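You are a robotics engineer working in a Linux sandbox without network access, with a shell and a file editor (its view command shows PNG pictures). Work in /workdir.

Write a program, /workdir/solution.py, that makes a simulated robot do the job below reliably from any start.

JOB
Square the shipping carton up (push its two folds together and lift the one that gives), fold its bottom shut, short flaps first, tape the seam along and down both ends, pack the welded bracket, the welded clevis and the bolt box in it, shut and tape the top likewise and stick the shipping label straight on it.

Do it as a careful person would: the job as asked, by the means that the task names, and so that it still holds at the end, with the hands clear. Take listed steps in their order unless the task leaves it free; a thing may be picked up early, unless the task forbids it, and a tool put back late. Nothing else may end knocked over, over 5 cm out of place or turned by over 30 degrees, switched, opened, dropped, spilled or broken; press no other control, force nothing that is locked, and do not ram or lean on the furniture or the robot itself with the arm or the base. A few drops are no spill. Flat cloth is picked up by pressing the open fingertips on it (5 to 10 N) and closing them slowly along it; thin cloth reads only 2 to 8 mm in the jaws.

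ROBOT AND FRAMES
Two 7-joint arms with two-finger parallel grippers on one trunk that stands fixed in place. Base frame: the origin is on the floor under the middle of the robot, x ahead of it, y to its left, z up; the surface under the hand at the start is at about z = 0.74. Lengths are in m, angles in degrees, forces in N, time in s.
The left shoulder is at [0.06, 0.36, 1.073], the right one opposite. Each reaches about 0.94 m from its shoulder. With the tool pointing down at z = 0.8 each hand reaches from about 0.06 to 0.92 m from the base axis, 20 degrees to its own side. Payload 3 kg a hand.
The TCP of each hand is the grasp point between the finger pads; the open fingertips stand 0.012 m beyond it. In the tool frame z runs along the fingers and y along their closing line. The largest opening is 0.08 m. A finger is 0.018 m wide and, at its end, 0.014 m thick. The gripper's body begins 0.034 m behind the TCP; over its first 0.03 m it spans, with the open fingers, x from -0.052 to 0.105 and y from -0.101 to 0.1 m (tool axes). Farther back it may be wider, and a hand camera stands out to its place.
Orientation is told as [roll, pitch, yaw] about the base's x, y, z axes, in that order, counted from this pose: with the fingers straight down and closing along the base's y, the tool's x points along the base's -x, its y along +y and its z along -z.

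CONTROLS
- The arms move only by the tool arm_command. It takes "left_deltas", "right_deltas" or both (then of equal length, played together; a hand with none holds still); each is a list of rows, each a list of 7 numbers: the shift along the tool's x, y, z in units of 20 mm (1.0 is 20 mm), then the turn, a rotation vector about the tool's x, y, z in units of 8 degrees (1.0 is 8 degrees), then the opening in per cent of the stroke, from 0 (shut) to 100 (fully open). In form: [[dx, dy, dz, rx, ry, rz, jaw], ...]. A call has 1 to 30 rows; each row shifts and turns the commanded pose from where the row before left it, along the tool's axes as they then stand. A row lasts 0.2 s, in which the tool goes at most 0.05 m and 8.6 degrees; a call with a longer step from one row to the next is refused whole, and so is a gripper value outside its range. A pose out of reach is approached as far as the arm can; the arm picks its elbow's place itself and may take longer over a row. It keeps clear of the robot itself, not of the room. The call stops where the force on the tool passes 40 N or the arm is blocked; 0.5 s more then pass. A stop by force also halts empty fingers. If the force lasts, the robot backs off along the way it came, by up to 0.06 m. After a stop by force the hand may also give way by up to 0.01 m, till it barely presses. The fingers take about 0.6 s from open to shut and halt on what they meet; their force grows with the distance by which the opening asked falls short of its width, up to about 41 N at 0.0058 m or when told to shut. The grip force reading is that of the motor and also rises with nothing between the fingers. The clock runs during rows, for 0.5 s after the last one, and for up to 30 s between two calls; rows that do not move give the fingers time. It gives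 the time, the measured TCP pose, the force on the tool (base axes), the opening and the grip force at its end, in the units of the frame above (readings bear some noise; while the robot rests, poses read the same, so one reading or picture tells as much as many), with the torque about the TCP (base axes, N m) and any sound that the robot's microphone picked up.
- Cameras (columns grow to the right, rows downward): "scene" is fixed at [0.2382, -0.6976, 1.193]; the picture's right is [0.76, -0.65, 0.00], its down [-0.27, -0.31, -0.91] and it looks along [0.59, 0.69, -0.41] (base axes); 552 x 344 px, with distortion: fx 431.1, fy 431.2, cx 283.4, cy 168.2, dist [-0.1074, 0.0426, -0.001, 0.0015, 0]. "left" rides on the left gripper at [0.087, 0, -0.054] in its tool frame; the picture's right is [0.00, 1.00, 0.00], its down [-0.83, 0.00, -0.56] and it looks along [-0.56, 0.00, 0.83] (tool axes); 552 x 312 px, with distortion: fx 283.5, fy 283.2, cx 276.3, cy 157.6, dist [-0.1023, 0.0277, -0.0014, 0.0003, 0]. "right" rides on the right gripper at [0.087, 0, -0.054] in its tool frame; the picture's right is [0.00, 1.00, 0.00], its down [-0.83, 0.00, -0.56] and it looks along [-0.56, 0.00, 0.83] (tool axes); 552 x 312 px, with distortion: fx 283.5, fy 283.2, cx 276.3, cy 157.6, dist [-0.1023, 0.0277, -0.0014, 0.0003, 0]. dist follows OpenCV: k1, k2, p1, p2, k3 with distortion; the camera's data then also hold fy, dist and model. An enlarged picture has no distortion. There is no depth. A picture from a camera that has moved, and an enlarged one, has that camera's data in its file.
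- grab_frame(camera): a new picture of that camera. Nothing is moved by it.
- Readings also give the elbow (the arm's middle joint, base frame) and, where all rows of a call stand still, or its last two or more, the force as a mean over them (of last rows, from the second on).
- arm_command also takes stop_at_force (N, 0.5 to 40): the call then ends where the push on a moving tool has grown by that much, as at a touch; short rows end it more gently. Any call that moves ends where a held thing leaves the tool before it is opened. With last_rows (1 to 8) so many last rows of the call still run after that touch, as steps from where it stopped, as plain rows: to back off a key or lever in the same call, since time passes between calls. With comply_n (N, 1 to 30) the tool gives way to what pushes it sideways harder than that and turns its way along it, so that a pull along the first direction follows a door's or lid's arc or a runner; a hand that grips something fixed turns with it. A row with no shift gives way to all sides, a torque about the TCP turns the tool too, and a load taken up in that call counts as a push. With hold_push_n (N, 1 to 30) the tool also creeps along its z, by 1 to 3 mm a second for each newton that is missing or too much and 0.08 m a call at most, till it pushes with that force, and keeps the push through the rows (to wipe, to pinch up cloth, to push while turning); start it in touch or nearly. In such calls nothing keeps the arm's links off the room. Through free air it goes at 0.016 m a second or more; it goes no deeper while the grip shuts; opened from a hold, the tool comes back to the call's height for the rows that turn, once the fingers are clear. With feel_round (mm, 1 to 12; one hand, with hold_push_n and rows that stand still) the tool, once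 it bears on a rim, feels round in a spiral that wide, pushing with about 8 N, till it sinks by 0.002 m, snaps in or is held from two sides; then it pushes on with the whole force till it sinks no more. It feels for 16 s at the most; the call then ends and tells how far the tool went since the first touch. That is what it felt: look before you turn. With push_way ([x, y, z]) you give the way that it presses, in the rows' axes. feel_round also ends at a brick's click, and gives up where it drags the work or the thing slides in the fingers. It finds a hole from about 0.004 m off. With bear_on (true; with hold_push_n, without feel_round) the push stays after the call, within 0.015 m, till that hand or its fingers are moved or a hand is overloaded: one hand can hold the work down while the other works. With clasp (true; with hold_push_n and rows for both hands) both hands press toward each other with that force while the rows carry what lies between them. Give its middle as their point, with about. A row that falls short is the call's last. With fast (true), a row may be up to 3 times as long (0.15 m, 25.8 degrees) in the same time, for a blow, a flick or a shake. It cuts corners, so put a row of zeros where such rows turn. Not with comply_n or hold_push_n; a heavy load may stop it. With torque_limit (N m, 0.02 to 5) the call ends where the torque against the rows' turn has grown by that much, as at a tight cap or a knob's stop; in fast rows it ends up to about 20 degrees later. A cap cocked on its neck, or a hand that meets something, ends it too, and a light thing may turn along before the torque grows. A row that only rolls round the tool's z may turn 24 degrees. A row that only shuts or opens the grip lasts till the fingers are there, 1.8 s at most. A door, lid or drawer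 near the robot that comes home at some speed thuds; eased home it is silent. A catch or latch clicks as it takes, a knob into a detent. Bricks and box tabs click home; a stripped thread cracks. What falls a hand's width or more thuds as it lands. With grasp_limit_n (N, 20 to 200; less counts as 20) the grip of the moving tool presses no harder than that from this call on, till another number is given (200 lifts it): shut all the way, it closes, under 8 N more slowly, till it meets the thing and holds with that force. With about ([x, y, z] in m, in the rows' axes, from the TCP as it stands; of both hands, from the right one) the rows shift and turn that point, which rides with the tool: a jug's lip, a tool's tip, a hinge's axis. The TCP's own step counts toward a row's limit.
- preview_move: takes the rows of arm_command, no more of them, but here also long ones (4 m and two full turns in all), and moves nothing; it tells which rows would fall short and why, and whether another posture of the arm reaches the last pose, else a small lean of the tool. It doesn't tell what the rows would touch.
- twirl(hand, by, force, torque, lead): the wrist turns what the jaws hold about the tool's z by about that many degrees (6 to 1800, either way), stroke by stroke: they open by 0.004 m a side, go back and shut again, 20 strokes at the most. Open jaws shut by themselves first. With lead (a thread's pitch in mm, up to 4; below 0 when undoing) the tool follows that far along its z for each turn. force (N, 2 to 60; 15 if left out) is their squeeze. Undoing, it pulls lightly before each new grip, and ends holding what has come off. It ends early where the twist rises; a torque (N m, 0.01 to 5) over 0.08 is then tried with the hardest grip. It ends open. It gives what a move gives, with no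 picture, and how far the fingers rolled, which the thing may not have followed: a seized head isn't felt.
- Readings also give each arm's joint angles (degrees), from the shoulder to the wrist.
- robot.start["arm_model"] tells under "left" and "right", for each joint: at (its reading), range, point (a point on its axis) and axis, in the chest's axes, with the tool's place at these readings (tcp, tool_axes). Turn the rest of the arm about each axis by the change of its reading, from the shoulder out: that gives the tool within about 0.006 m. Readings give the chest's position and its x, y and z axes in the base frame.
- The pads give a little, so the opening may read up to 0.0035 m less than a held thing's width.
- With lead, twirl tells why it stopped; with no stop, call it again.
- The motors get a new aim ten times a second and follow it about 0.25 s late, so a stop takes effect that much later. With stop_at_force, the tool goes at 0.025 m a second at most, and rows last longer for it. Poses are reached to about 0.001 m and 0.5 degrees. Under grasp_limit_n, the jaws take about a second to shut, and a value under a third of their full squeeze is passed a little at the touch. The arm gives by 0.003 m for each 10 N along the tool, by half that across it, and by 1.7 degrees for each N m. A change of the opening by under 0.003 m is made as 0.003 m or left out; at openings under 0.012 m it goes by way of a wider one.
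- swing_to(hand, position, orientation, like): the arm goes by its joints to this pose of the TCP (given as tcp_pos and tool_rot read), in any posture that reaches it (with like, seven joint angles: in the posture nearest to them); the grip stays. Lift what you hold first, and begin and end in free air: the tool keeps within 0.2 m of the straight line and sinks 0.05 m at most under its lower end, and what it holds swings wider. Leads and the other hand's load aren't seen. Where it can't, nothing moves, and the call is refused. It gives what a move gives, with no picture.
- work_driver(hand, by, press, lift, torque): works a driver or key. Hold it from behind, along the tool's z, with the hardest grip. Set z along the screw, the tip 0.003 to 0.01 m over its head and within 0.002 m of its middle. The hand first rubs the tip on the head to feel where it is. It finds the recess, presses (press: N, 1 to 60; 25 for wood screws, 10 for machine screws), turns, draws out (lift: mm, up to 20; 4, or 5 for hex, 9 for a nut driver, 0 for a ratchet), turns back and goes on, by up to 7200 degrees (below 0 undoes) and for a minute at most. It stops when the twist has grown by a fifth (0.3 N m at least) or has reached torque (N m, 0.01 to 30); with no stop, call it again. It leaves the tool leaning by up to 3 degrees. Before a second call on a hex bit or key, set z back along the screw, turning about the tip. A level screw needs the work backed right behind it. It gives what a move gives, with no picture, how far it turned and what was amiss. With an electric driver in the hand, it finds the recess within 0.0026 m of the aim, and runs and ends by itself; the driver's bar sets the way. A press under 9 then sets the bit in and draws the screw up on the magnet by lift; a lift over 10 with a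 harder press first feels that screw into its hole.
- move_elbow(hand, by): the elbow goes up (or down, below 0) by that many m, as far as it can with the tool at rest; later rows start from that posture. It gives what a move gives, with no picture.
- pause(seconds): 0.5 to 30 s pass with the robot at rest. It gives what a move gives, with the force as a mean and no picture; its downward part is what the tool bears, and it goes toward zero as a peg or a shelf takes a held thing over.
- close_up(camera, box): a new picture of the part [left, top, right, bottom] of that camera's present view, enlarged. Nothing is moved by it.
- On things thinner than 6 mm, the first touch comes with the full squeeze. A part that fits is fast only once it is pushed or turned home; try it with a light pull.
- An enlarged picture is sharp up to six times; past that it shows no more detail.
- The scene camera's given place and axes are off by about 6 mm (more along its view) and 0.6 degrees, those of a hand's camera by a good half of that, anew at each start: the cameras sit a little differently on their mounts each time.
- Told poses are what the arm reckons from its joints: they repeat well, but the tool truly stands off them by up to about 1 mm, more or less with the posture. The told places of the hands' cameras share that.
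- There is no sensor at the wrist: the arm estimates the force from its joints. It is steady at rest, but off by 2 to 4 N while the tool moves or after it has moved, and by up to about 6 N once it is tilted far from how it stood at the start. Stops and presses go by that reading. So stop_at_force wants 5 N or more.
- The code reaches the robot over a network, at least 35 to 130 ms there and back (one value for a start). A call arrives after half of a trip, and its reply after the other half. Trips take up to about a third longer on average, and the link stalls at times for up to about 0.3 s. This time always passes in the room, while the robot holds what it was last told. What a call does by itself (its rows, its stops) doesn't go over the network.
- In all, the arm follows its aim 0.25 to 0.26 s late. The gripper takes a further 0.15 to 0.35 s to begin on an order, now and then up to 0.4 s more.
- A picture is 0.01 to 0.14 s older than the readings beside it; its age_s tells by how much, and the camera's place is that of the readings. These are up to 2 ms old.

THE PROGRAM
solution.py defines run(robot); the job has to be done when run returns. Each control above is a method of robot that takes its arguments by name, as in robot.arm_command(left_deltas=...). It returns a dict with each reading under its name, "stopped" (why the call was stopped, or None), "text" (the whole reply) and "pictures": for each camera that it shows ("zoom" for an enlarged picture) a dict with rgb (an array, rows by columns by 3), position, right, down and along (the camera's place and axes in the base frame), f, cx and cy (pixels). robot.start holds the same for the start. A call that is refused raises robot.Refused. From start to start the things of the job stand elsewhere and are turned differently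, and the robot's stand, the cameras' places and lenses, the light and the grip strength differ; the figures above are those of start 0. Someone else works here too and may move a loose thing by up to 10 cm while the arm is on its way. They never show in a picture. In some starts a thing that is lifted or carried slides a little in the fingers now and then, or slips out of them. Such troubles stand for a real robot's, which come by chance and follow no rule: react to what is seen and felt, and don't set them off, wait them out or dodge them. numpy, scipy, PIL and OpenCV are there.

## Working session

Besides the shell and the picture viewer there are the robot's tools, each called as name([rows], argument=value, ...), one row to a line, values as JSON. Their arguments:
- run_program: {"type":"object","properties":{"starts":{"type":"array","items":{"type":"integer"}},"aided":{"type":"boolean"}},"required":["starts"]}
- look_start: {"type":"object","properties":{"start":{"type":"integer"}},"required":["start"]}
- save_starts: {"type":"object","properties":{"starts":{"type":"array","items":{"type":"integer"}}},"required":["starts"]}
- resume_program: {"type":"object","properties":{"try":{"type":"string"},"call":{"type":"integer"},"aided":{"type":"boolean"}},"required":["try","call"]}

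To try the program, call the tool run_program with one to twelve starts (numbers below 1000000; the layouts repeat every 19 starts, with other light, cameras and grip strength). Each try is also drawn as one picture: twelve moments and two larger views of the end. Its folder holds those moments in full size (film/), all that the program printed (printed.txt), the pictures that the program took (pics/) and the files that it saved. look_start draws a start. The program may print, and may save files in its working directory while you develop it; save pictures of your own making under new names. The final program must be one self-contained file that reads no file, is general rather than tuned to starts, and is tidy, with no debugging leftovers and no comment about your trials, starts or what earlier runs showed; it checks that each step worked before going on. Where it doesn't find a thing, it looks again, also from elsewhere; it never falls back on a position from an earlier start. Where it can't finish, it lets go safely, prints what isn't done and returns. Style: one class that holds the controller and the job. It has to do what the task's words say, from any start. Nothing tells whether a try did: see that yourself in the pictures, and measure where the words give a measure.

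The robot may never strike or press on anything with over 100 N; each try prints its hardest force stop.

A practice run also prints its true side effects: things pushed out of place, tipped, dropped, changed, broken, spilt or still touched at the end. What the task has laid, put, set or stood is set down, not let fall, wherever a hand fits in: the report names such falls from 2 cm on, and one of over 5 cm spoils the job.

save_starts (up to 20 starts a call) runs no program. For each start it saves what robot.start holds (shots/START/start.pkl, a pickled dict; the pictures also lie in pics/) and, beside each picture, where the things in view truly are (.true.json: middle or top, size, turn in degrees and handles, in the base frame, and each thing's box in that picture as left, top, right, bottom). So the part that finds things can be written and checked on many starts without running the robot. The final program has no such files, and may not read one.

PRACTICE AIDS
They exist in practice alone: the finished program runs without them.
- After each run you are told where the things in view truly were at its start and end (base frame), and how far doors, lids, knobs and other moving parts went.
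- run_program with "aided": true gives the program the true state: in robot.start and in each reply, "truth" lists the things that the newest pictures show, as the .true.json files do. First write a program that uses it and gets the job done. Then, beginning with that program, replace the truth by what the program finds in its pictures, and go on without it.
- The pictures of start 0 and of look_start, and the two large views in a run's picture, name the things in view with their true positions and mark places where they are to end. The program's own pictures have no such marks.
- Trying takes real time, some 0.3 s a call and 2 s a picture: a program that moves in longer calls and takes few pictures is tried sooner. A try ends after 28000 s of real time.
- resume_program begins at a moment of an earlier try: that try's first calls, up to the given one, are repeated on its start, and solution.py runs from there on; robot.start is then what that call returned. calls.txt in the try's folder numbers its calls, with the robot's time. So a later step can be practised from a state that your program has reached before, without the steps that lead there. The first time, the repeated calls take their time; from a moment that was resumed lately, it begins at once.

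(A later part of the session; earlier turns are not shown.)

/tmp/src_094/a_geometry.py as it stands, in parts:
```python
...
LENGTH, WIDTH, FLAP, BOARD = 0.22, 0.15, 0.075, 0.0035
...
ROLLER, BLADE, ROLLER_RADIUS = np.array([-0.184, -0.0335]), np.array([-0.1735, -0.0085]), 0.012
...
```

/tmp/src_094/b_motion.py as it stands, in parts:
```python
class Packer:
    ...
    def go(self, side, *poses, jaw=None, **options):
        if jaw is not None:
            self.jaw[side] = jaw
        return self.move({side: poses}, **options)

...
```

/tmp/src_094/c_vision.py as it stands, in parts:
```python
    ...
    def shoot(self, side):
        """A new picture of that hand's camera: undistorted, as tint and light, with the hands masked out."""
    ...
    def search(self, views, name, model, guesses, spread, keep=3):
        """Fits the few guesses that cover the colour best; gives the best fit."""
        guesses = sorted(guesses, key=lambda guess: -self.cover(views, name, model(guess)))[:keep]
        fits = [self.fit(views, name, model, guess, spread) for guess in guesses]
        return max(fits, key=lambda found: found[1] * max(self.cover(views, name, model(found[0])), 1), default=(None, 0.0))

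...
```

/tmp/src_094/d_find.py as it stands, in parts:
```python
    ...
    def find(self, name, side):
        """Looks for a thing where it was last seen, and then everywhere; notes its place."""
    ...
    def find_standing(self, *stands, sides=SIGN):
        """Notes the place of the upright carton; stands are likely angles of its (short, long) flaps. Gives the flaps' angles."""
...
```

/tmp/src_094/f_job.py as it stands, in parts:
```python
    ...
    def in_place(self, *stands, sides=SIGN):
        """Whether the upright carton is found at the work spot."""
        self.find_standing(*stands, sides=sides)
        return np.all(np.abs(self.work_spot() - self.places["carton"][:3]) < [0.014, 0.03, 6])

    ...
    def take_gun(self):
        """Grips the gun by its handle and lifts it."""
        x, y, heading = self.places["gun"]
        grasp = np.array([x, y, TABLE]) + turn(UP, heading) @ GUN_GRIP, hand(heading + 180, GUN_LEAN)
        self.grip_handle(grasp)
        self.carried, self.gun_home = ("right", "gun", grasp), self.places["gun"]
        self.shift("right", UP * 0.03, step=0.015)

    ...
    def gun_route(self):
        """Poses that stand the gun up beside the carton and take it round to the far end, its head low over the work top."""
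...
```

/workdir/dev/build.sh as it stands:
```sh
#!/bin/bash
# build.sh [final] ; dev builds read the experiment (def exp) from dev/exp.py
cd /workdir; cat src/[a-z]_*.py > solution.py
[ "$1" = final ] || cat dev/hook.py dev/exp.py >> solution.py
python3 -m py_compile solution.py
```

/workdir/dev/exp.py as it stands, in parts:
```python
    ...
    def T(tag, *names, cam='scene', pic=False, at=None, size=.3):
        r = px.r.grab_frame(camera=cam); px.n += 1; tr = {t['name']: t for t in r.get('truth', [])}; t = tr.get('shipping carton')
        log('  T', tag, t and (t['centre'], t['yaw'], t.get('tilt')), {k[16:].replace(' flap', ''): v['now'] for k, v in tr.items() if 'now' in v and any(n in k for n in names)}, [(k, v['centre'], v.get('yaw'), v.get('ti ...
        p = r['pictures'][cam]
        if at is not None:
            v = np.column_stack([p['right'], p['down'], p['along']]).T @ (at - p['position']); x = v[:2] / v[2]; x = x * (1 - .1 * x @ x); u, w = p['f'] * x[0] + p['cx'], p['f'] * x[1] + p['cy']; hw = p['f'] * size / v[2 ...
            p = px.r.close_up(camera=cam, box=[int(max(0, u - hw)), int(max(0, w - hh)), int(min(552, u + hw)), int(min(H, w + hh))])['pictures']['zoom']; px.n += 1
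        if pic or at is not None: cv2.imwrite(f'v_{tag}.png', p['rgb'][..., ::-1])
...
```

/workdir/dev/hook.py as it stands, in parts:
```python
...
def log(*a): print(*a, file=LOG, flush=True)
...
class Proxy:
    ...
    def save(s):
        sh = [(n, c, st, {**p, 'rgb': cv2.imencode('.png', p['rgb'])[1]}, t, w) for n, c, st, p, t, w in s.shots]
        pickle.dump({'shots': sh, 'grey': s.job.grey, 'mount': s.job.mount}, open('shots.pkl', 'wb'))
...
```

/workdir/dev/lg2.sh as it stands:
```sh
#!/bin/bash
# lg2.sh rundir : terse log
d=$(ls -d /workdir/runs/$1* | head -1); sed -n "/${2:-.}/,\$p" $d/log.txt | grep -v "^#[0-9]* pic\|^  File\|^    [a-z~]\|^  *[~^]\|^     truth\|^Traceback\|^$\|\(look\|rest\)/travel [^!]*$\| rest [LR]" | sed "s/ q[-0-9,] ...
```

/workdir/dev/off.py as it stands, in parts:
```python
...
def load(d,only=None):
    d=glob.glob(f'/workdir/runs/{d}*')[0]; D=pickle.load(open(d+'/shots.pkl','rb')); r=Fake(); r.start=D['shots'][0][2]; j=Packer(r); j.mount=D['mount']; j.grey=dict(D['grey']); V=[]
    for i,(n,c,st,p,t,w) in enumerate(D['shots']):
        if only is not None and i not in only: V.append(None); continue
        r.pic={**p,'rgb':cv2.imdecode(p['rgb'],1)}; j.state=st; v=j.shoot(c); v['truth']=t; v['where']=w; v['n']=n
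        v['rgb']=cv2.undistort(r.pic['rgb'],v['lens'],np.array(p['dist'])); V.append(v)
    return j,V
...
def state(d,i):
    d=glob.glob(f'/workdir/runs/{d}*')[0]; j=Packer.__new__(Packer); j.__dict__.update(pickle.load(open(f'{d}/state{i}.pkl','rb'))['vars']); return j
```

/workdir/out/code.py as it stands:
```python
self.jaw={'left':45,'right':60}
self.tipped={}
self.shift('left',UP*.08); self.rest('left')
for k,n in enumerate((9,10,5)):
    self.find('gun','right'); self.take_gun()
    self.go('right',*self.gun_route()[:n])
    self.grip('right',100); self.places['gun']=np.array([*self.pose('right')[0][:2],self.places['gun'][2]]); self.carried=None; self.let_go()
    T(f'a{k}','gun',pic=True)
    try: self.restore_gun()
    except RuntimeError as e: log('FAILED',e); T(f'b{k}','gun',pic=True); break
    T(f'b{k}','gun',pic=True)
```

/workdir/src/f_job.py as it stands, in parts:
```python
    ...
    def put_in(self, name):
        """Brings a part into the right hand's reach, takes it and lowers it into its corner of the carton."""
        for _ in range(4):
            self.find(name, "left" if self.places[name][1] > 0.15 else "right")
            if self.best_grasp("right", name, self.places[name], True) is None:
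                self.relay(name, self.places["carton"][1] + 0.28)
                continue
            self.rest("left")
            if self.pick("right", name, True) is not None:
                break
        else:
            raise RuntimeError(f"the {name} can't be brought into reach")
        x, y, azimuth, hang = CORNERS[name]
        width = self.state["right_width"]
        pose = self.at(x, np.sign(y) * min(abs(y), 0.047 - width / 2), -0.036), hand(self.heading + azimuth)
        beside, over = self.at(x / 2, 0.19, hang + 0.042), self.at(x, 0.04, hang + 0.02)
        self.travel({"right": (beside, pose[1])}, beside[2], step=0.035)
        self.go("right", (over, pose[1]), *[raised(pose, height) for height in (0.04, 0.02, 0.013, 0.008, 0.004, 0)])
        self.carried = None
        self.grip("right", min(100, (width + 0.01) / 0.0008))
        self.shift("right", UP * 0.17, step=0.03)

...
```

View /workdir/out/s.png

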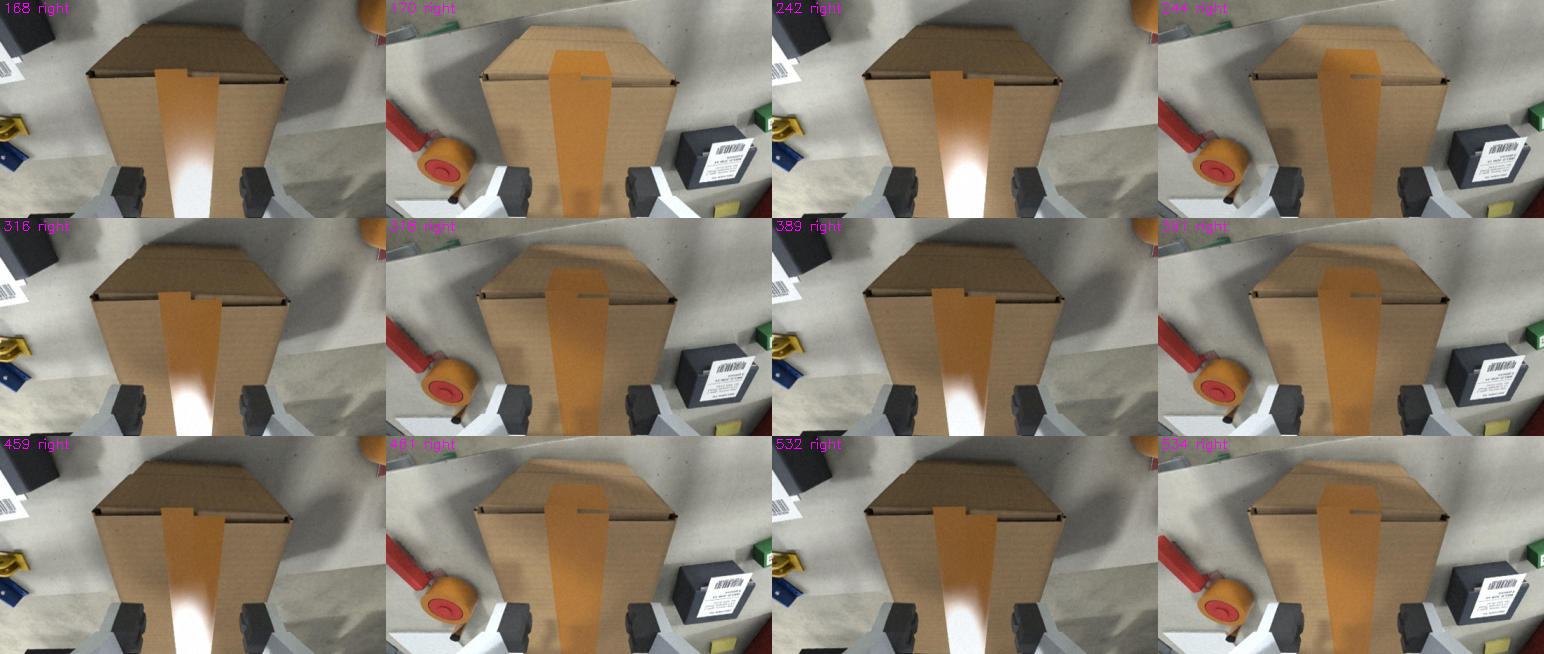

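```bash
cd /workdir; python3 - <<'EOF'
import glob,re
for d in sorted(glob.glob('runs/082*')+glob.glob('runs/09[234]*')):
    L=open(d+'/log.txt').read().split('\n'); out=[]; cur=None; g=0
    for l in L:
        if 'take_gun R' in l: cur=''; m=re.search(r'g(\d\d) ',l); g=m.group(1) if m else g
        if cur is not None and 'tape_end R' in l and len(cur)<8: cur+='r' if 'rip' in l else '.'
        if '>> taped' in l: out.append((cur or '')[:4]+'|'+(cur or '')[4:]+('T' if 'True' in l else 'F')); cur=None
    if out: print(d[14:],g,*out,end=' ;  ')
EOF
```

```text
191 32 rrr.|r...F rrr.|r...F |F ;  192 31 rrrr|r.r.T rr.r|rrrrT ;  193 24 rrr.|rr..T rrr.|....F rrrr|rrrrT ;  194 25 rrr.|r.r.T rrr.|r...F rr.r|rrrrT ;  207 32 rrr.|r.r.T rrr.|r.rrT ;  209 40 rrr.|rrr.T ;  210 22 rrr.|rrr.T ;  214 25 |F rr.r|rrr.T ;  215 21 ....|r.r.F r...|rrr.T ;  216 26 rrr.|rrr.T ;  217 32 rrrr|rrr.T ;  218 28 rrr.|rrr.T ;  219 22 rrr.|rrr.T ;  220 34 |F |F rrrr|rrr.T ;  221 34 rr.r|rrr.T ;  222 23 rrr.|rrr.T ;  223 30 rrr.|rrr.T ;  209 39 rrr.|rrrrT ;  229 33 rrr.|rrr.T rrrr|rrrrT ;  233 41 rrr.|rrr.T rrr.|rrrrT ;  234 42 rrr.|rrr.F rrr.|rrr.T rrr.|rrrrT ;  235 34 rrr.|rrr.T rrr.|rrrrT ;  236 44 rrr.|rrr.T rrr.|rrrrT ;  237 20 ....|rrr.F ....|rr..F ....|rr..F ....|rr..F ....|rr..F ....|rr..F ;  238 42 rrr.|rrr.T rrr.|rrrrT ;  239 23 rr.r|rr..T rr.r|rrrrT ;  240 33 rrr.|rrr.T rrr.|rrrrT ;  241 36 rr.r|rrr.T rrr.|rrrrT ;  242 25 rr.r|rrr.T rr.r|rrrrT ;  243 24 rrr.|.rr.T rrr.|rrrrT ;  
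```

```bash
cd /workdir; cat dev/code.sh; dev/code.sh 3 094_start237 <<'EOF'
self.jaw={'left':45,'right':60}
self.in_place((90, 90), sides=["right"]); self.find("gun","right"); self.take_gun()
gun=self.gun_pose
self.go("right", *self.gun_route(), gun(0.14, -0.054, 5))
self.go("right", gun(0.133, -0.054, 5), step=0.01)
x=LENGTH/2+BOARD+ROLLER_RADIUS
for F in (0,3,6,10,14,18,-2):
    self.go("right", gun(x,-0.054,5,0,F), step=0.004)
for p,F0,F1,st in ((5,3,14,.004),(5,3,14,.009),(9,3,14,.004),(5,2,20,.014),(-20,3,14,.004)):
    log('VARIANT',p,F0,F1,st)
    self.go("right", gun(x,-0.054,p,0,-3), step=0.01)
    for h in np.linspace(-0.054,-0.015,4):
        self.go("right", gun(x,h,p,0,-2), gun(x,h,p,0,F0), gun(x,h+.013,p,0,F1), step=st)
        self.go("right", gun(x,h+.013,p,0,-2), step=0.01)
self.find_standing((90,90),sides=[]) if 0 else None
EOF
```

```text
#!/bin/bash
# code.sh stateN rundir <<code
cd /workdir; cat > out/code.py; d=$(ls -d runs/$2* | head -1); echo "{\"code\":\"/workdir/out/code.py\",\"state\":\"/workdir/$d/state$1.pkl\"}" > out/cfg.json; python3 -c "import pickle;print('$d call',pickle.load(open('$d/state$1.pkl','rb'))['n'])"; dev/build.sh
runs/094_start237 call 114
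```

resume_program(try="094_start237", call=114, aided=true)

```text
start 237: the program ran to its end; ended at 304 s after 56 calls; force stops 0; side effects: dp carton back bottom is still touched; dp carton front bottom is still touched; dp gun is still touched; picture: runs/095_start237/film.png
truly, at the start (base frame, m): shipping carton middle [0.73, -0.225, 0.742], turned -90.0 degrees; welded bracket middle [0.693, -0.057, 0.759], turned -128.0 degrees; shipping carton inside top [0.685, -0.225, 0.818], turned -90.0 degrees; welded clevis middle [0.646, 0.134, 0.759], turned -104.0 degrees; bolt box middle [0.768, 0.122, 0.756], turned 112.0 degrees; shipping label middle [0.82, -0.01, 0.815], turned -90.0 degrees; shipping carton back bottom flap middle [0.641, -0.375, 0.751], turned to 0.0 degrees (shut 90.0, open 0.0); shipping carton right bottom flap middle [0.645, -0.41, 0.744], turned to -0.0 degrees (shut 90.0, open 0.0); shipping carton front bottom flap middle [0.641, -0.225, 0.742], turned to 0.0 degrees (shut 90.0, open 0.0); shipping carton back wall middle [0.73, -0.375, 0.751], turned to 178.0 degrees (shut 90.0, open 0.0); shipping carton right wall middle [0.73, -0.41, 0.744], turned to 2.0 degrees (shut 90.0, open 0.0); label feeder middle [0.846, -0.01, 0.777], turned -90.0 degrees; shipping carton left bottom flap middle [0.645, -0.19, 0.748], turned to 0.0 degrees (shut 90.0, open 0.0); shipping carton left wall middle [0.73, -0.19, 0.748], turned to 2.0 degrees (shut 90.0, open 0.0); shipping carton back top flap middle [0.819, -0.375, 0.751], turned to 0.0 degrees (shut 90.0, open 0.0); shipping carton right top flap middle [0.815, -0.41, 0.744], turned to -0.0 degrees (shut 90.0, open 0.0)
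truly, at the end (base frame, m): shipping carton middle [0.653, -0.346, 0.866], turned -8.0 degrees; welded bracket middle [0.572, 0.199, 0.759], turned -160.0 degrees; shipping carton inside top [0.663, -0.27, 0.911], turned -8.0 degrees; welded clevis middle [0.646, 0.134, 0.759], turned -104.0 degrees; bolt box middle [0.768, 0.122, 0.756], turned 112.0 degrees; shipping label middle [0.82, -0.01, 0.815], turned -90.0 degrees; shipping carton left bottom flap middle [0.593, -0.262, 0.913], turned to 89.7 degrees (shut 90.0, open 0.0); shipping carton front bottom flap middle [0.658, -0.308, 0.917], turned to 89.6 degrees (shut 90.0, open 0.0); shipping carton left wall middle [0.556, -0.255, 0.866], turned to 87.4 degrees (shut 90.0, open 0.0); shipping carton back bottom flap middle [0.675, -0.233, 0.917], turned to 90.0 degrees (shut 90.0, open 0.0); red tape gun middle [0.867, -0.303, 0.975], turned -170.0 degrees; shipping carton back wall middle [0.681, -0.195, 0.866], turned to 92.6 degrees (shut 90.0, open 0.0); shipping carton left top flap middle [0.556, -0.255, 0.781], turned to 0.0 degrees (shut 90.0, open 0.0); shipping carton front top flap middle [0.653, -0.344, 0.778], turned to 2.7 degrees (shut 90.0, open 0.0); shipping carton back top flap middle [0.681, -0.196, 0.778], turned to 1.3 degrees (shut 90.0, open 0.0); shipping carton right wall middle [0.777, -0.286, 0.866], turned to 87.4 degrees (shut 90.0, open 0.0)
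truly, parts that move: shipping carton back bottom flap turns from 90 (shut) to 0 (open) degrees: 0 at the start, -1.1 to 90 on the way, 90 at the end; shipping carton right bottom flap turns from 90 (shut) to 0 (open) degrees: -0 at the start, -0 to 120 on the way, 89.7 at the end; shipping carton front bottom flap turns from 90 (shut) to 0 (open) degrees: 0 at the start, -0.9 to 90 on the way, 89.6 at the end; shipping carton back wall turns from 90 (shut) to 0 (open) degrees: 178 at the start, 45 to 178 on the way, 92.6 at the end; shipping carton right wall turns from 90 (shut) to 0 (open) degrees: 2 at the start, 2 to 135 on the way, 87.4 at the end; shipping carton left bottom flap turns from 90 (shut) to 0 (open) degrees: 0 at the start, 0 to 117 on the way, 89.7 at the end; shipping carton left wall turns from 90 (shut) to 0 (open) degrees: 2 at the start, 2 to 135 on the way, 87.4 at the end; shipping carton back top flap turns from 90 (shut) to 0 (open) degrees: 0 at the start, 0 to 7.4 on the way, 1.3 at the end
RuntimeError: a pose is out of reach
```

```bash
cd /workdir; W=170 dev/lg2.sh 095 "take_gun R" | cut -c1-90 | sed 's/^#[0-9]* [0-9]* [a-z_/]* R //' | awk '{printf "%s%s", $0, (NR%2? "  ||  ":"\n")}'
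```

```text
704,-629,798 F-1,-1,-6 w22.0g20  ||  #125 240 R 821,-290,1049 F1,-1,-7 w22.0g20
#126 241 R 814,-289,1050 F1,-2,-7 w22.0g21  ||  #127 242 R 808,-289,1050 F4,-2,-7 w22.0g20
#128 243 R 805,-288,1051 F5,-2,-8 w22.0g20  ||  #129 244 R 801,-287,1051 F6,-2,-6 w22.2g20
#130 245 R 797,-287,1052 F5,-2,-6 w22.6g20  ||  #131 246 R 793,-286,1052 F7,-3,-6 w23.2g20
#132 247 R 788,-286,1052 F7,-2,-6 w23.6g20  ||  #133 249 R 810,-288,1050 F-1,-0,-6 w22.0g20
VARIANT 5 3 14 0.004  ||  #134 249 R 811,-289,1050 F-0,-0,-6 w22.0g20
#135 252 R 792,-286,1065 F6,-2,-7 w23.2g20  ||  #136 253 R 809,-289,1062 F0,-1,-6 w22.0g20
#137 255 R 792,-286,1077 F5,-2,-6 w23.2g20  ||  #138 256 R 809,-288,1076 F-1,-2,-6 w22.0g20
#139 258 R 792,-286,1090 F6,-2,-7 w23.2g20  ||  #140 259 R 809,-288,1088 F0,0,-7 w22.0g20
#141 261 R 792,-286,1103 F6,-2,-9 w23.0g20  ||  #142 262 R 809,-289,1102 F-1,0,-6 w22.0g20
VARIANT 5 3 14 0.009  ||  #143 264 R 810,-289,1050 F1,-1,-5 w22.0g20
#144 266 R 791,-286,1065 F6,-2,-7 w23.2g20  ||  #145 267 R 809,-289,1063 F-1,-1,-6 w22.0g21
#146 268 R 791,-286,1077 F6,-2,-8 w23.2g20  ||  #147 269 R 809,-288,1076 F0,-1,-7 w22.0g20
#148 271 R 792,-286,1090 F5,-2,-8 w23.0g20  ||  #149 272 R 809,-288,1088 F0,-1,-5 w22.0g20
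#150 274 R 791,-286,1103 F6,-2,-8 w23.0g20  ||  #151 275 R 809,-288,1102 F-1,-1,-7 w22.0g20
VARIANT 9 3 14 0.004  ||  #152 276 R 797,-286,1051 F2,-2,-5 w22.0g20
#153 278 R 779,-284,1064 F5,-2,-8 w23.0g20  ||  #154 280 R 796,-286,1064 F-1,-2,-5 w22.0g20
#155 282 R 778,-284,1078 F6,-1,-7 w23.0g20  ||  #156 283 R 796,-286,1078 F-0,-1,-6 w22.0g20
#157 285 R 779,-284,1091 F6,-2,-8 w22.8g21  ||  #158 286 R 796,-286,1091 F-1,-1,-6 w22.0g20
#159 288 R 778,-285,1105 F5,-2,-8 w22.8g20  ||  #160 289 R 796,-286,1104 F-0,-1,-7 w22.0g20
VARIANT 5 2 20 0.014  ||  #161 291 R 810,-289,1051 F0,-1,-5 w22.0g20
#162 292 R 784,-285,1066 F6,-1,-6 w23.6g20  ||  #163 294 R 809,-288,1065 F0,-0,-6 w22.0g20
#164 295 R 784,-285,1079 F6,-2,-6 w23.6g20  ||  #165 296 R 809,-288,1077 F0,-1,-7 w22.0g20
#166 298 R 784,-284,1092 F5,-2,-6 w23.6g20 !! heard: rip  ||  #167 299 R 809,-288,1090 F1,-2,-6 w22.0g20
#168 300 R 784,-284,1105 F4,-2,-6 w23.6g20  ||  #169 302 R 809,-289,1103 F-1,-0,-6 w22.0g20
VARIANT -20 3 14 0.004  ||  #170 304 R 865,-297,1046 F2,-1,-6 w22.0g20 !! right hand out of reach, approached as far a
RuntimeError: a pose is out of reach  ||  
```

```bash
cd /workdir; dev/code.sh 3 094_start237 <<'EOF'
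self.jaw={'left':45,'right':60}
self.in_place((90, 90), sides=["right"]); self.find("gun","right"); self.take_gun()
gun=self.gun_pose
self.go("right", *self.gun_route(), gun(0.14, -0.054, 5))
self.go("right", gun(0.133, -0.054, 5), step=0.01)
x=LENGTH/2+BOARD+ROLLER_RADIUS
def P(h,p,F,tw):
    a=gun(x,h,p,0,F); b=gun(x,h,p-tw,0,F); return a[0],b[1]
for p,tw in ((5,5),(5,8),(5,12),(5,16)):
    log('VARIANT',p,tw)
    self.go("right", gun(x,-0.054,p,0,-3), step=0.01)
    for h in np.linspace(-0.054,-0.015,4):
        self.go("right", P(h,p,-2,0), P(h,p,6,0), *[P(h+.013*t,p,6+4*t,tw*t) for t in (.25,.5,.75,1)], step=.004)
        self.go("right", P(h+.013,p,-2,0), step=0.006)
self.go("right", gun(0.129, -0.002, 5), gun(0.129, 0.012, 5), gun(0.122, 0.021, 5), step=0.006)
v=self.shoot('right'); T('end','red tape gun')
EOF
```

```text
runs/094_start237 call 114
```

resume_program(try="094_start237", call=114, aided=true)

```text
start 237: the program ran to its end; ended at 303 s after 51 calls; force stops 0; side effects: dp carton back bottom is still touched; dp carton front bottom is still touched; dp gun is still touched; picture: runs/096_start237/film.png
truly, at the start (base frame, m): shipping carton middle [0.73, -0.225, 0.742], turned -90.0 degrees; welded bracket middle [0.693, -0.057, 0.759], turned -128.0 degrees; shipping carton inside top [0.685, -0.225, 0.818], turned -90.0 degrees; welded clevis middle [0.646, 0.134, 0.759], turned -104.0 degrees; bolt box middle [0.768, 0.122, 0.756], turned 112.0 degrees; shipping label middle [0.82, -0.01, 0.815], turned -90.0 degrees; shipping carton back bottom flap middle [0.641, -0.375, 0.751], turned to 0.0 degrees (shut 90.0, open 0.0); shipping carton right bottom flap middle [0.645, -0.41, 0.744], turned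 to -0.0 degrees (shut 90.0, open 0.0); shipping carton front bottom flap middle [0.641, -0.225, 0.742], turned to 0.0 degrees (shut 90.0, open 0.0); shipping carton back wall middle [0.73, -0.375, 0.751], turned to 178.0 degrees (shut 90.0, open 0.0); shipping carton right wall middle [0.73, -0.41, 0.744], turned to 2.0 degrees (shut 90.0, open 0.0); label feeder middle [0.846, -0.01, 0.777], turned -90.0 degrees; shipping carton left bottom flap middle [0.645, -0.19, 0.748], turned to 0.0 degrees (shut 90.0, open 0.0); shipping carton left wall middle [0.73, -0.19, 0.748], turned to 2.0 degrees (shut 90.0, open 0.0); shipping carton back top flap middle [0.819, -0.375, 0.751], turned to 0.0 degrees (shut 90.0, open 0.0); shipping carton right top flap middle [0.815, -0.41, 0.744], turned to -0.0 degrees (shut 90.0, open 0.0)
truly, at the end (base frame, m): shipping carton middle [0.652, -0.346, 0.866], turned -8.0 degrees; welded bracket middle [0.572, 0.199, 0.759], turned -160.0 degrees; shipping carton inside top [0.663, -0.27, 0.911], turned -8.0 degrees; welded clevis middle [0.646, 0.134, 0.759], turned -104.0 degrees; bolt box middle [0.768, 0.122, 0.756], turned 112.0 degrees; shipping label middle [0.82, -0.01, 0.815], turned -90.0 degrees; shipping carton left bottom flap middle [0.593, -0.262, 0.913], turned to 89.7 degrees (shut 90.0, open 0.0); shipping carton front bottom flap middle [0.658, -0.308, 0.917], turned to 89.6 degrees (shut 90.0, open 0.0); shipping carton left wall middle [0.556, -0.254, 0.866], turned to 87.4 degrees (shut 90.0, open 0.0); shipping carton back bottom flap middle [0.675, -0.233, 0.917], turned to 90.0 degrees (shut 90.0, open 0.0); shipping carton back wall middle [0.681, -0.195, 0.866], turned to 92.6 degrees (shut 90.0,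 open 0.0); red tape gun middle [0.827, -0.312, 1.006], turned -36.0 degrees; shipping carton left top flap middle [0.556, -0.254, 0.781], turned to 0.0 degrees (shut 90.0, open 0.0); shipping carton front top flap middle [0.652, -0.344, 0.778], turned to 2.5 degrees (shut 90.0, open 0.0); label feeder middle [0.846, -0.01, 0.777], turned -90.0 degrees; leaflet middle [1.099, -0.32, 0.873], turned -90.0 degrees
truly, parts that move: shipping carton back bottom flap turns from 90 (shut) to 0 (open) degrees: 0 at the start, 0 to 90 on the way, 90 at the end; shipping carton right bottom flap turns from 90 (shut) to 0 (open) degrees: -0 at the start, -0 to 89.7 on the way, 89.7 at the end; shipping carton front bottom flap turns from 90 (shut) to 0 (open) degrees: 0 at the start, 0 to 89.6 on the way, 89.6 at the end; shipping carton back wall turns from 90 (shut) to 0 (open) degrees: 178 at the start, 92.6 to 178 on the way, 92.6 at the end; shipping carton right wall turns from 90 (shut) to 0 (open) degrees: 2 at the start, 2 to 87.4 on the way, 87.4 at the end; shipping carton left bottom flap turns from 90 (shut) to 0 (open) degrees: 0 at the start, 0 to 89.7 on the way, 89.7 at the end; shipping carton left wall turns from 90 (shut) to 0 (open) degrees: 2 at the start, 2 to 87.4 on the way, 87.4 at the end; shipping carton back top flap turns from 90 (shut) to 0 (open) degrees: 0 at the start, 0 to 0 on the way, 0 at the end
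```

```bash
cd /workdir; W=170 dev/lg2.sh 096 "take_gun R" | cut -c1-90 | sed 's/^#[0-9]* [0-9]* [a-z_/]* *R //' | awk '{printf "%s%s", $0, (NR%3? "  ||  ":"\n")}'
```

```text
703,-629,798 F-0,-2,-5 w22.0g20  ||  822,-290,1049 F1,-1,-6 w22.0g20  ||  814,-290,1050 F2,-1,-6 w22.0g21
VARIANT 5 5  ||  811,-289,1050 F2,-1,-6 w22.0g20  ||  797,-287,1064 F5,-3,-7 w24.5g21 !! heard: rip
810,-289,1063 F-1,-0,-5 w22.0g20  ||  797,-287,1076 F6,-2,-7 w24.3g20  ||  809,-289,1076 F-1,-1,-6 w22.0g20
797,-289,1090 F5,-2,-7 w24.3g20  ||  810,-290,1088 F0,-1,-6 w22.0g20  ||  796,-289,1103 F5,-2,-8 w24.1g20
810,-290,1101 F-0,-1,-6 w22.0g20  ||  VARIANT 5 8  ||  811,-290,1050 F1,-1,-5 w22.0g20 !! heard: snap
796,-288,1064 F5,-0,-7 w25.3g20  ||  809,-290,1063 F0,-2,-5 w22.0g20  ||  796,-289,1077 F4,-1,-8 w25.3g20
809,-290,1076 F0,-1,-6 w22.0g20  ||  796,-289,1089 F5,-2,-8 w25.3g20  ||  809,-290,1088 F0,-1,-6 w22.0g19
797,-289,1103 F4,-1,-9 w25.1g20  ||  810,-290,1101 F0,-1,-6 w22.0g20  ||  VARIANT 5 12
810,-291,1050 F0,-2,-5 w22.0g20  ||  796,-289,1064 F5,-2,-7 w26.6g20  ||  809,-291,1062 F-1,-1,-6 w22.0g20
796,-289,1077 F5,-2,-7 w26.6g21  ||  809,-291,1075 F0,-2,-6 w22.0g20  ||  796,-291,1090 F5,-1,-7 w26.6g20
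809,-291,1088 F-1,-1,-7 w22.0g20  ||  796,-290,1104 F5,-2,-8 w26.4g19  ||  809,-292,1102 F-0,-2,-7 w22.0g20
VARIANT 5 16  ||  810,-292,1050 F1,-1,-6 w22.0g20  ||  795,-291,1064 F4,-2,-7 w28.1g21
809,-292,1063 F-2,-0,-5 w22.0g20  ||  795,-290,1078 F5,-2,-8 w28.1g20  ||  808,-292,1076 F-0,-1,-6 w22.0g20
795,-290,1091 F5,-2,-7 w28.1g20  ||  809,-292,1089 F-0,-1,-6 w22.0g20  ||  795,-291,1103 F5,-2,-8 w28.1g20
809,-292,1102 F-0,-1,-6 w21.9g20  ||  802,-292,1125 F2,-2,-7 w22.0g20  ||   T end ([0.652, -0.346, 0.866], -8.0, 90) {} [([0.827, -0.312, 1.006], -36.0, 88)]
```

```bash
cd /workdir; python3 - <<'EOF'
import pickle,cv2,numpy as np
from PIL import Image
S=pickle.load(open('runs/096_start237/shots.pkl','rb'))['shots']
for n,c,st,p,t,w in S: print(n,c,[ (k[16:],v.get('middle',v.get('top'))) for k,v in t.items() if 'inside' in k or k=='shipping carton'])
S=pickle.load(open('runs/094_start237/shots.pkl','rb'))['shots']
for n,c,st,p,t,w in S:
    if 100<n<250: print(n,[v.get('middle',v.get('top'))[0] for k,v in t.items() if 'inside' in k or k=='shipping carton'],end=' ')
EOF
ls runs/096_start237/film | tail -4; python3 -c "
from PIL import Image
im=Image.open('/workdir/runs/096_start237/film.png'); print(im.size); w,h=im.size; im.crop((0,int(h*.58),w,h)).save('/workdir/out/s.png')"
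```

```text
116 right [('', None), ('inside', [0.664, -0.27, 0.911])]
118 right [('', None), ('inside', [0.664, -0.27, 0.911])]
120 right [('', None), ('inside', [0.664, -0.27, 0.911])]
164 right [('', None), ('inside', [0.663, -0.27, 0.911])]
08_300s.png
09_303s.png
10_303s.png
11_303s.png
(1280, 1000)Traceback (most recent call last):
  File "<stdin>", line 7, in <module>
TypeError: 'NoneType' object is not subscriptable
```

View /workdir/out/s.png

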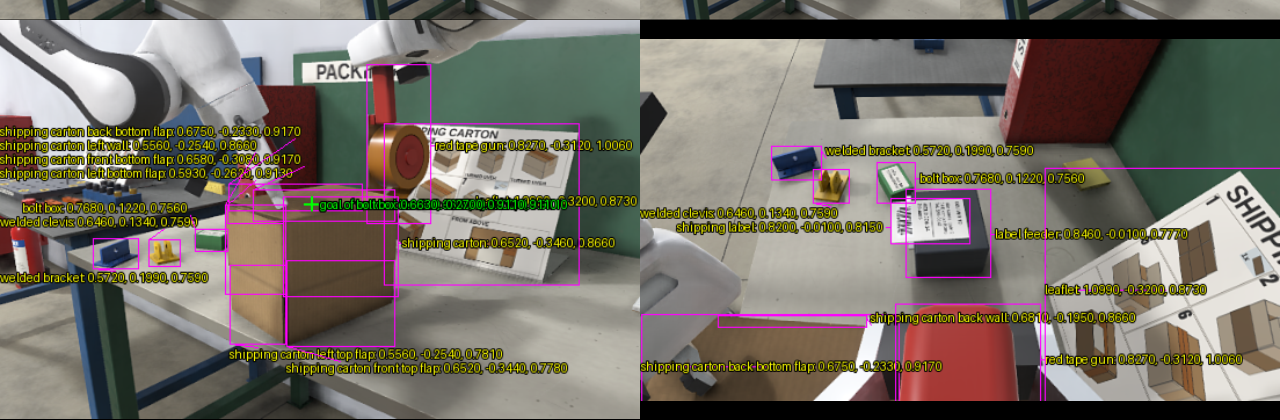

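```bash
cd /workdir; dev/code.sh 3 094_start237 <<'EOF'
self.jaw={'left':45,'right':60}
self.in_place((90, 90), sides=["right"]); self.find("gun","right"); self.take_gun()
gun=self.gun_pose
self.go("right", *self.gun_route(), gun(0.14, -0.054, 5))
self.go("right", gun(0.133, -0.054, 5), step=0.01)
x=LENGTH/2+BOARD+ROLLER_RADIUS
def P(h,p,F,tw=0):
    a=gun(x,h,p,0,F); b=gun(x,h,p-tw,0,F); return a[0],b[1]
def seq(tag,f):
    out=''
    for h in np.linspace(-0.054,-0.015,4):
        f(h); t=self.state['text']; out+=('r'*t.count('rip') or '.')+('S' if 'snap' in t else '')+' '
    self.go("right", gun(x+.012,-0.054,5,0,0), step=0.02); self.go("right", gun(x,-0.054,5,0,-3), step=0.02)
    log('VARIANT',tag,out,'w',self.state['right_width'])
def tap(off,F,p=5):
    def f(h):
        self.go("right", P(h,p,-off), P(h,p,-off), P(h+.006,p,F), P(h+.013,p,F), P(h+.013,p,-2), step=.048)
    return f
def tw(p,t,F=10):
    def f(h):
        self.go("right", P(h,p,-2), P(h,p,6), *[P(h+.013*s,p,6+(F-6)*s,t*s) for s in (.25,.5,.75,1)], P(h+.013,p,-2), step=.004)
    return f
seq('tap 6 14',tap(6,14)); seq('tap 12 14',tap(12,14)); seq('tap 10 20',tap(10,20)); seq('tap 16 22',tap(16,22))
seq('tw 5 5',tw(5,5)); seq('tw 10 3',tw(10,3)); seq('tw 14 3',tw(14,3,6)); seq('tw 18 3',tw(18,3,6)); seq('tap 10 20 p10',tap(10,20,10))
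self.go("right", gun(0.129, -0.002, 5), gun(0.129, 0.012, 5), gun(0.122, 0.021, 5), step=0.006)
v=self.shoot('right'); T('end','red tape gun')
EOF
```

```text
runs/094_start237 call 114
```

resume_program(try="094_start237", call=114, aided=true)

```text
start 237: the program ran to its end; ended at 347 s after 69 calls; force stops 0; side effects: dp carton back bottom is still touched; dp carton front bottom is still touched; dp gun is still touched; picture: runs/097_start237/film.png
truly, at the start (base frame, m): shipping carton middle [0.73, -0.225, 0.742], turned -90.0 degrees; welded bracket middle [0.693, -0.057, 0.759], turned -128.0 degrees; shipping carton inside top [0.685, -0.225, 0.818], turned -90.0 degrees; welded clevis middle [0.646, 0.134, 0.759], turned -104.0 degrees; bolt box middle [0.768, 0.122, 0.756], turned 112.0 degrees; shipping label middle [0.82, -0.01, 0.815], turned -90.0 degrees; shipping carton back bottom flap middle [0.641, -0.375, 0.751], turned to 0.0 degrees (shut 90.0, open 0.0); shipping carton right bottom flap middle [0.645, -0.41, 0.744], turned to -0.0 degrees (shut 90.0, open 0.0); shipping carton front bottom flap middle [0.641, -0.225, 0.742], turned to 0.0 degrees (shut 90.0, open 0.0); shipping carton back wall middle [0.73, -0.375, 0.751], turned to 178.0 degrees (shut 90.0, open 0.0); shipping carton right wall middle [0.73, -0.41, 0.744], turned to 2.0 degrees (shut 90.0, open 0.0); label feeder middle [0.846, -0.01, 0.777], turned -90.0 degrees; shipping carton left bottom flap middle [0.645, -0.19, 0.748], turned to 0.0 degrees (shut 90.0, open 0.0); shipping carton left wall middle [0.73, -0.19, 0.748], turned to 2.0 degrees (shut 90.0, open 0.0); shipping carton back top flap middle [0.819, -0.375, 0.751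], turned to 0.0 degrees (shut 90.0, open 0.0); shipping carton right top flap middle [0.815, -0.41, 0.744], turned to -0.0 degrees (shut 90.0, open 0.0)
truly, at the end (base frame, m): shipping carton middle [0.652, -0.346, 0.866], turned -8.0 degrees; welded bracket middle [0.572, 0.199, 0.759], turned -160.0 degrees; shipping carton inside top [0.663, -0.27, 0.911], turned -8.0 degrees; welded clevis middle [0.646, 0.134, 0.759], turned -104.0 degrees; bolt box middle [0.768, 0.122, 0.756], turned 112.0 degrees; shipping carton left bottom flap middle [0.593, -0.262, 0.913], turned to 89.7 degrees (shut 90.0, open 0.0); shipping carton front bottom flap middle [0.657, -0.308, 0.917], turned to 89.6 degrees (shut 90.0, open 0.0); shipping carton left wall middle [0.555, -0.255, 0.866], turned to 87.4 degrees (shut 90.0, open 0.0); shipping carton back bottom flap middle [0.674, -0.232, 0.917], turned to 90.0 degrees (shut 90.0, open 0.0); red tape gun middle [0.827, -0.299, 1.038], turned -29.0 degrees; shipping carton back wall middle [0.679, -0.195, 0.866], turned to 92.6 degrees (shut 90.0, open 0.0); shipping carton left top flap middle [0.555, -0.255, 0.782], turned to 0.0 degrees (shut 90.0, open 0.0); shipping carton front top flap middle [0.652, -0.345, 0.778], turned to 1.3 degrees (shut 90.0, open 0.0); leaflet middle [1.099, -0.32, 0.873], turned -90.0 degrees
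truly, parts that move: shipping carton back bottom flap turns from 90 (shut) to 0 (open) degrees: 0 at the start, 0 to 90 on the way, 90 at the end; shipping carton right bottom flap turns from 90 (shut) to 0 (open) degrees: -0 at the start, -0 to 89.7 on the way, 89.7 at the end; shipping carton front bottom flap turns from 90 (shut) to 0 (open) degrees: 0 at the start, 0 to 89.6 on the way, 89.6 at the end; shipping carton back wall turns from 90 (shut) to 0 (open) degrees: 178 at the start, 92.6 to 178 on the way, 92.6 at the end; shipping carton right wall turns from 90 (shut) to 0 (open) degrees: 2 at the start, 2 to 87.4 on the way, 87.4 at the end; shipping carton left bottom flap turns from 90 (shut) to 0 (open) degrees: 0 at the start, 0 to 89.7 on the way, 89.7 at the end; shipping carton left wall turns from 90 (shut) to 0 (open) degrees: 2 at the start, 2 to 87.4 on the way, 87.4 at the end; shipping carton back top flap turns from 90 (shut) to 0 (open) degrees: 0 at the start, 0 to 0 on the way, 0 at the end
```

```bash
cd /workdir; grep "VARIANT\|T end\|Error" runs/097*/log.txt; grep -c snap runs/097*/log.txt
```

```text
VARIANT tap 6 14 rr rr rr rrr  w 0.022
VARIANT tap 12 14 rr rrr rr rrr  w 0.022
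VARIANT tap 10 20 rr rrr rr rrr  w 0.022
VARIANT tap 16 22 rr rr rr rrr  w 0.022
VARIANT tw 5 5 rr rr rr rr  w 0.022
VARIANT tw 10 3 rr rr rr rr  w 0.022
VARIANT tw 14 3 rr rr rr rr  w 0.022
VARIANT tw 18 3 rr rr rr rr  w 0.022
VARIANT tap 10 20 p10 rr rr rr rr  w 0.022
  T end ([0.652, -0.346, 0.866], -8.0, 90) {} [('red tape gun', [0.827, -0.299, 1.038], -29.0, 88)] L [-3.8, -1.9, 8.3] R [1.6, -1.2, -8.0]
4
```

```bash
cd /workdir
python3 - <<'EOF'
import glob,re
for d in sorted(glob.glob('runs/09[24]*')):
    L=[l for l in open(d+'/log.txt').read().split('\n') if l.startswith('#')]; out=[]
    for i,l in enumerate(L):
        if 'draw_tape L' in l and 'tape_once' in l and 'draw_tape R' in L[i-1] and 'tape_end' not in L[i-1]:
            m=re.search(r'R \d+,-?\d+,(\d+) F\S+,(-?\d+) w\S+g(\d+)',L[i-1]); out.append(f'{m[1]}/{m[2]}')
    print(d[14:],'g'+m[3],*out,end='; ')
EOF
```

```text
209 g39 1116/6; 210 g22 1119/6; 214 g26 1120/6; 215 g21 1120/6 1119/7; 216 g26 1120/7; 217 g32 1119/4; 218 g28 1119/10; 219 g22 1118/4; 220 g33 1120/7; 221 g34 1120/6; 222 g23 1120/5; 223 g30 1117/3; 229 g34 1119/4 1045/6; 233 g41 1116/5 1044/3; 234 g42 1117/5 1119/7 1045/7; 235 g34 1119/6 1045/7; 236 g43 1116/6 1043/7; 237 g20 1121/5 1121/5 1122/6 1122/5 1118/3 1121/7; 238 g42 1118/4 1043/4; 239 g23 1121/11 1047/10; 240 g33 1118/5 1044/14; 241 g35 1120/7 1045/6; 242 g25 1121/6 1046/7; 243 g24 1120/5 1045/6; 
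```

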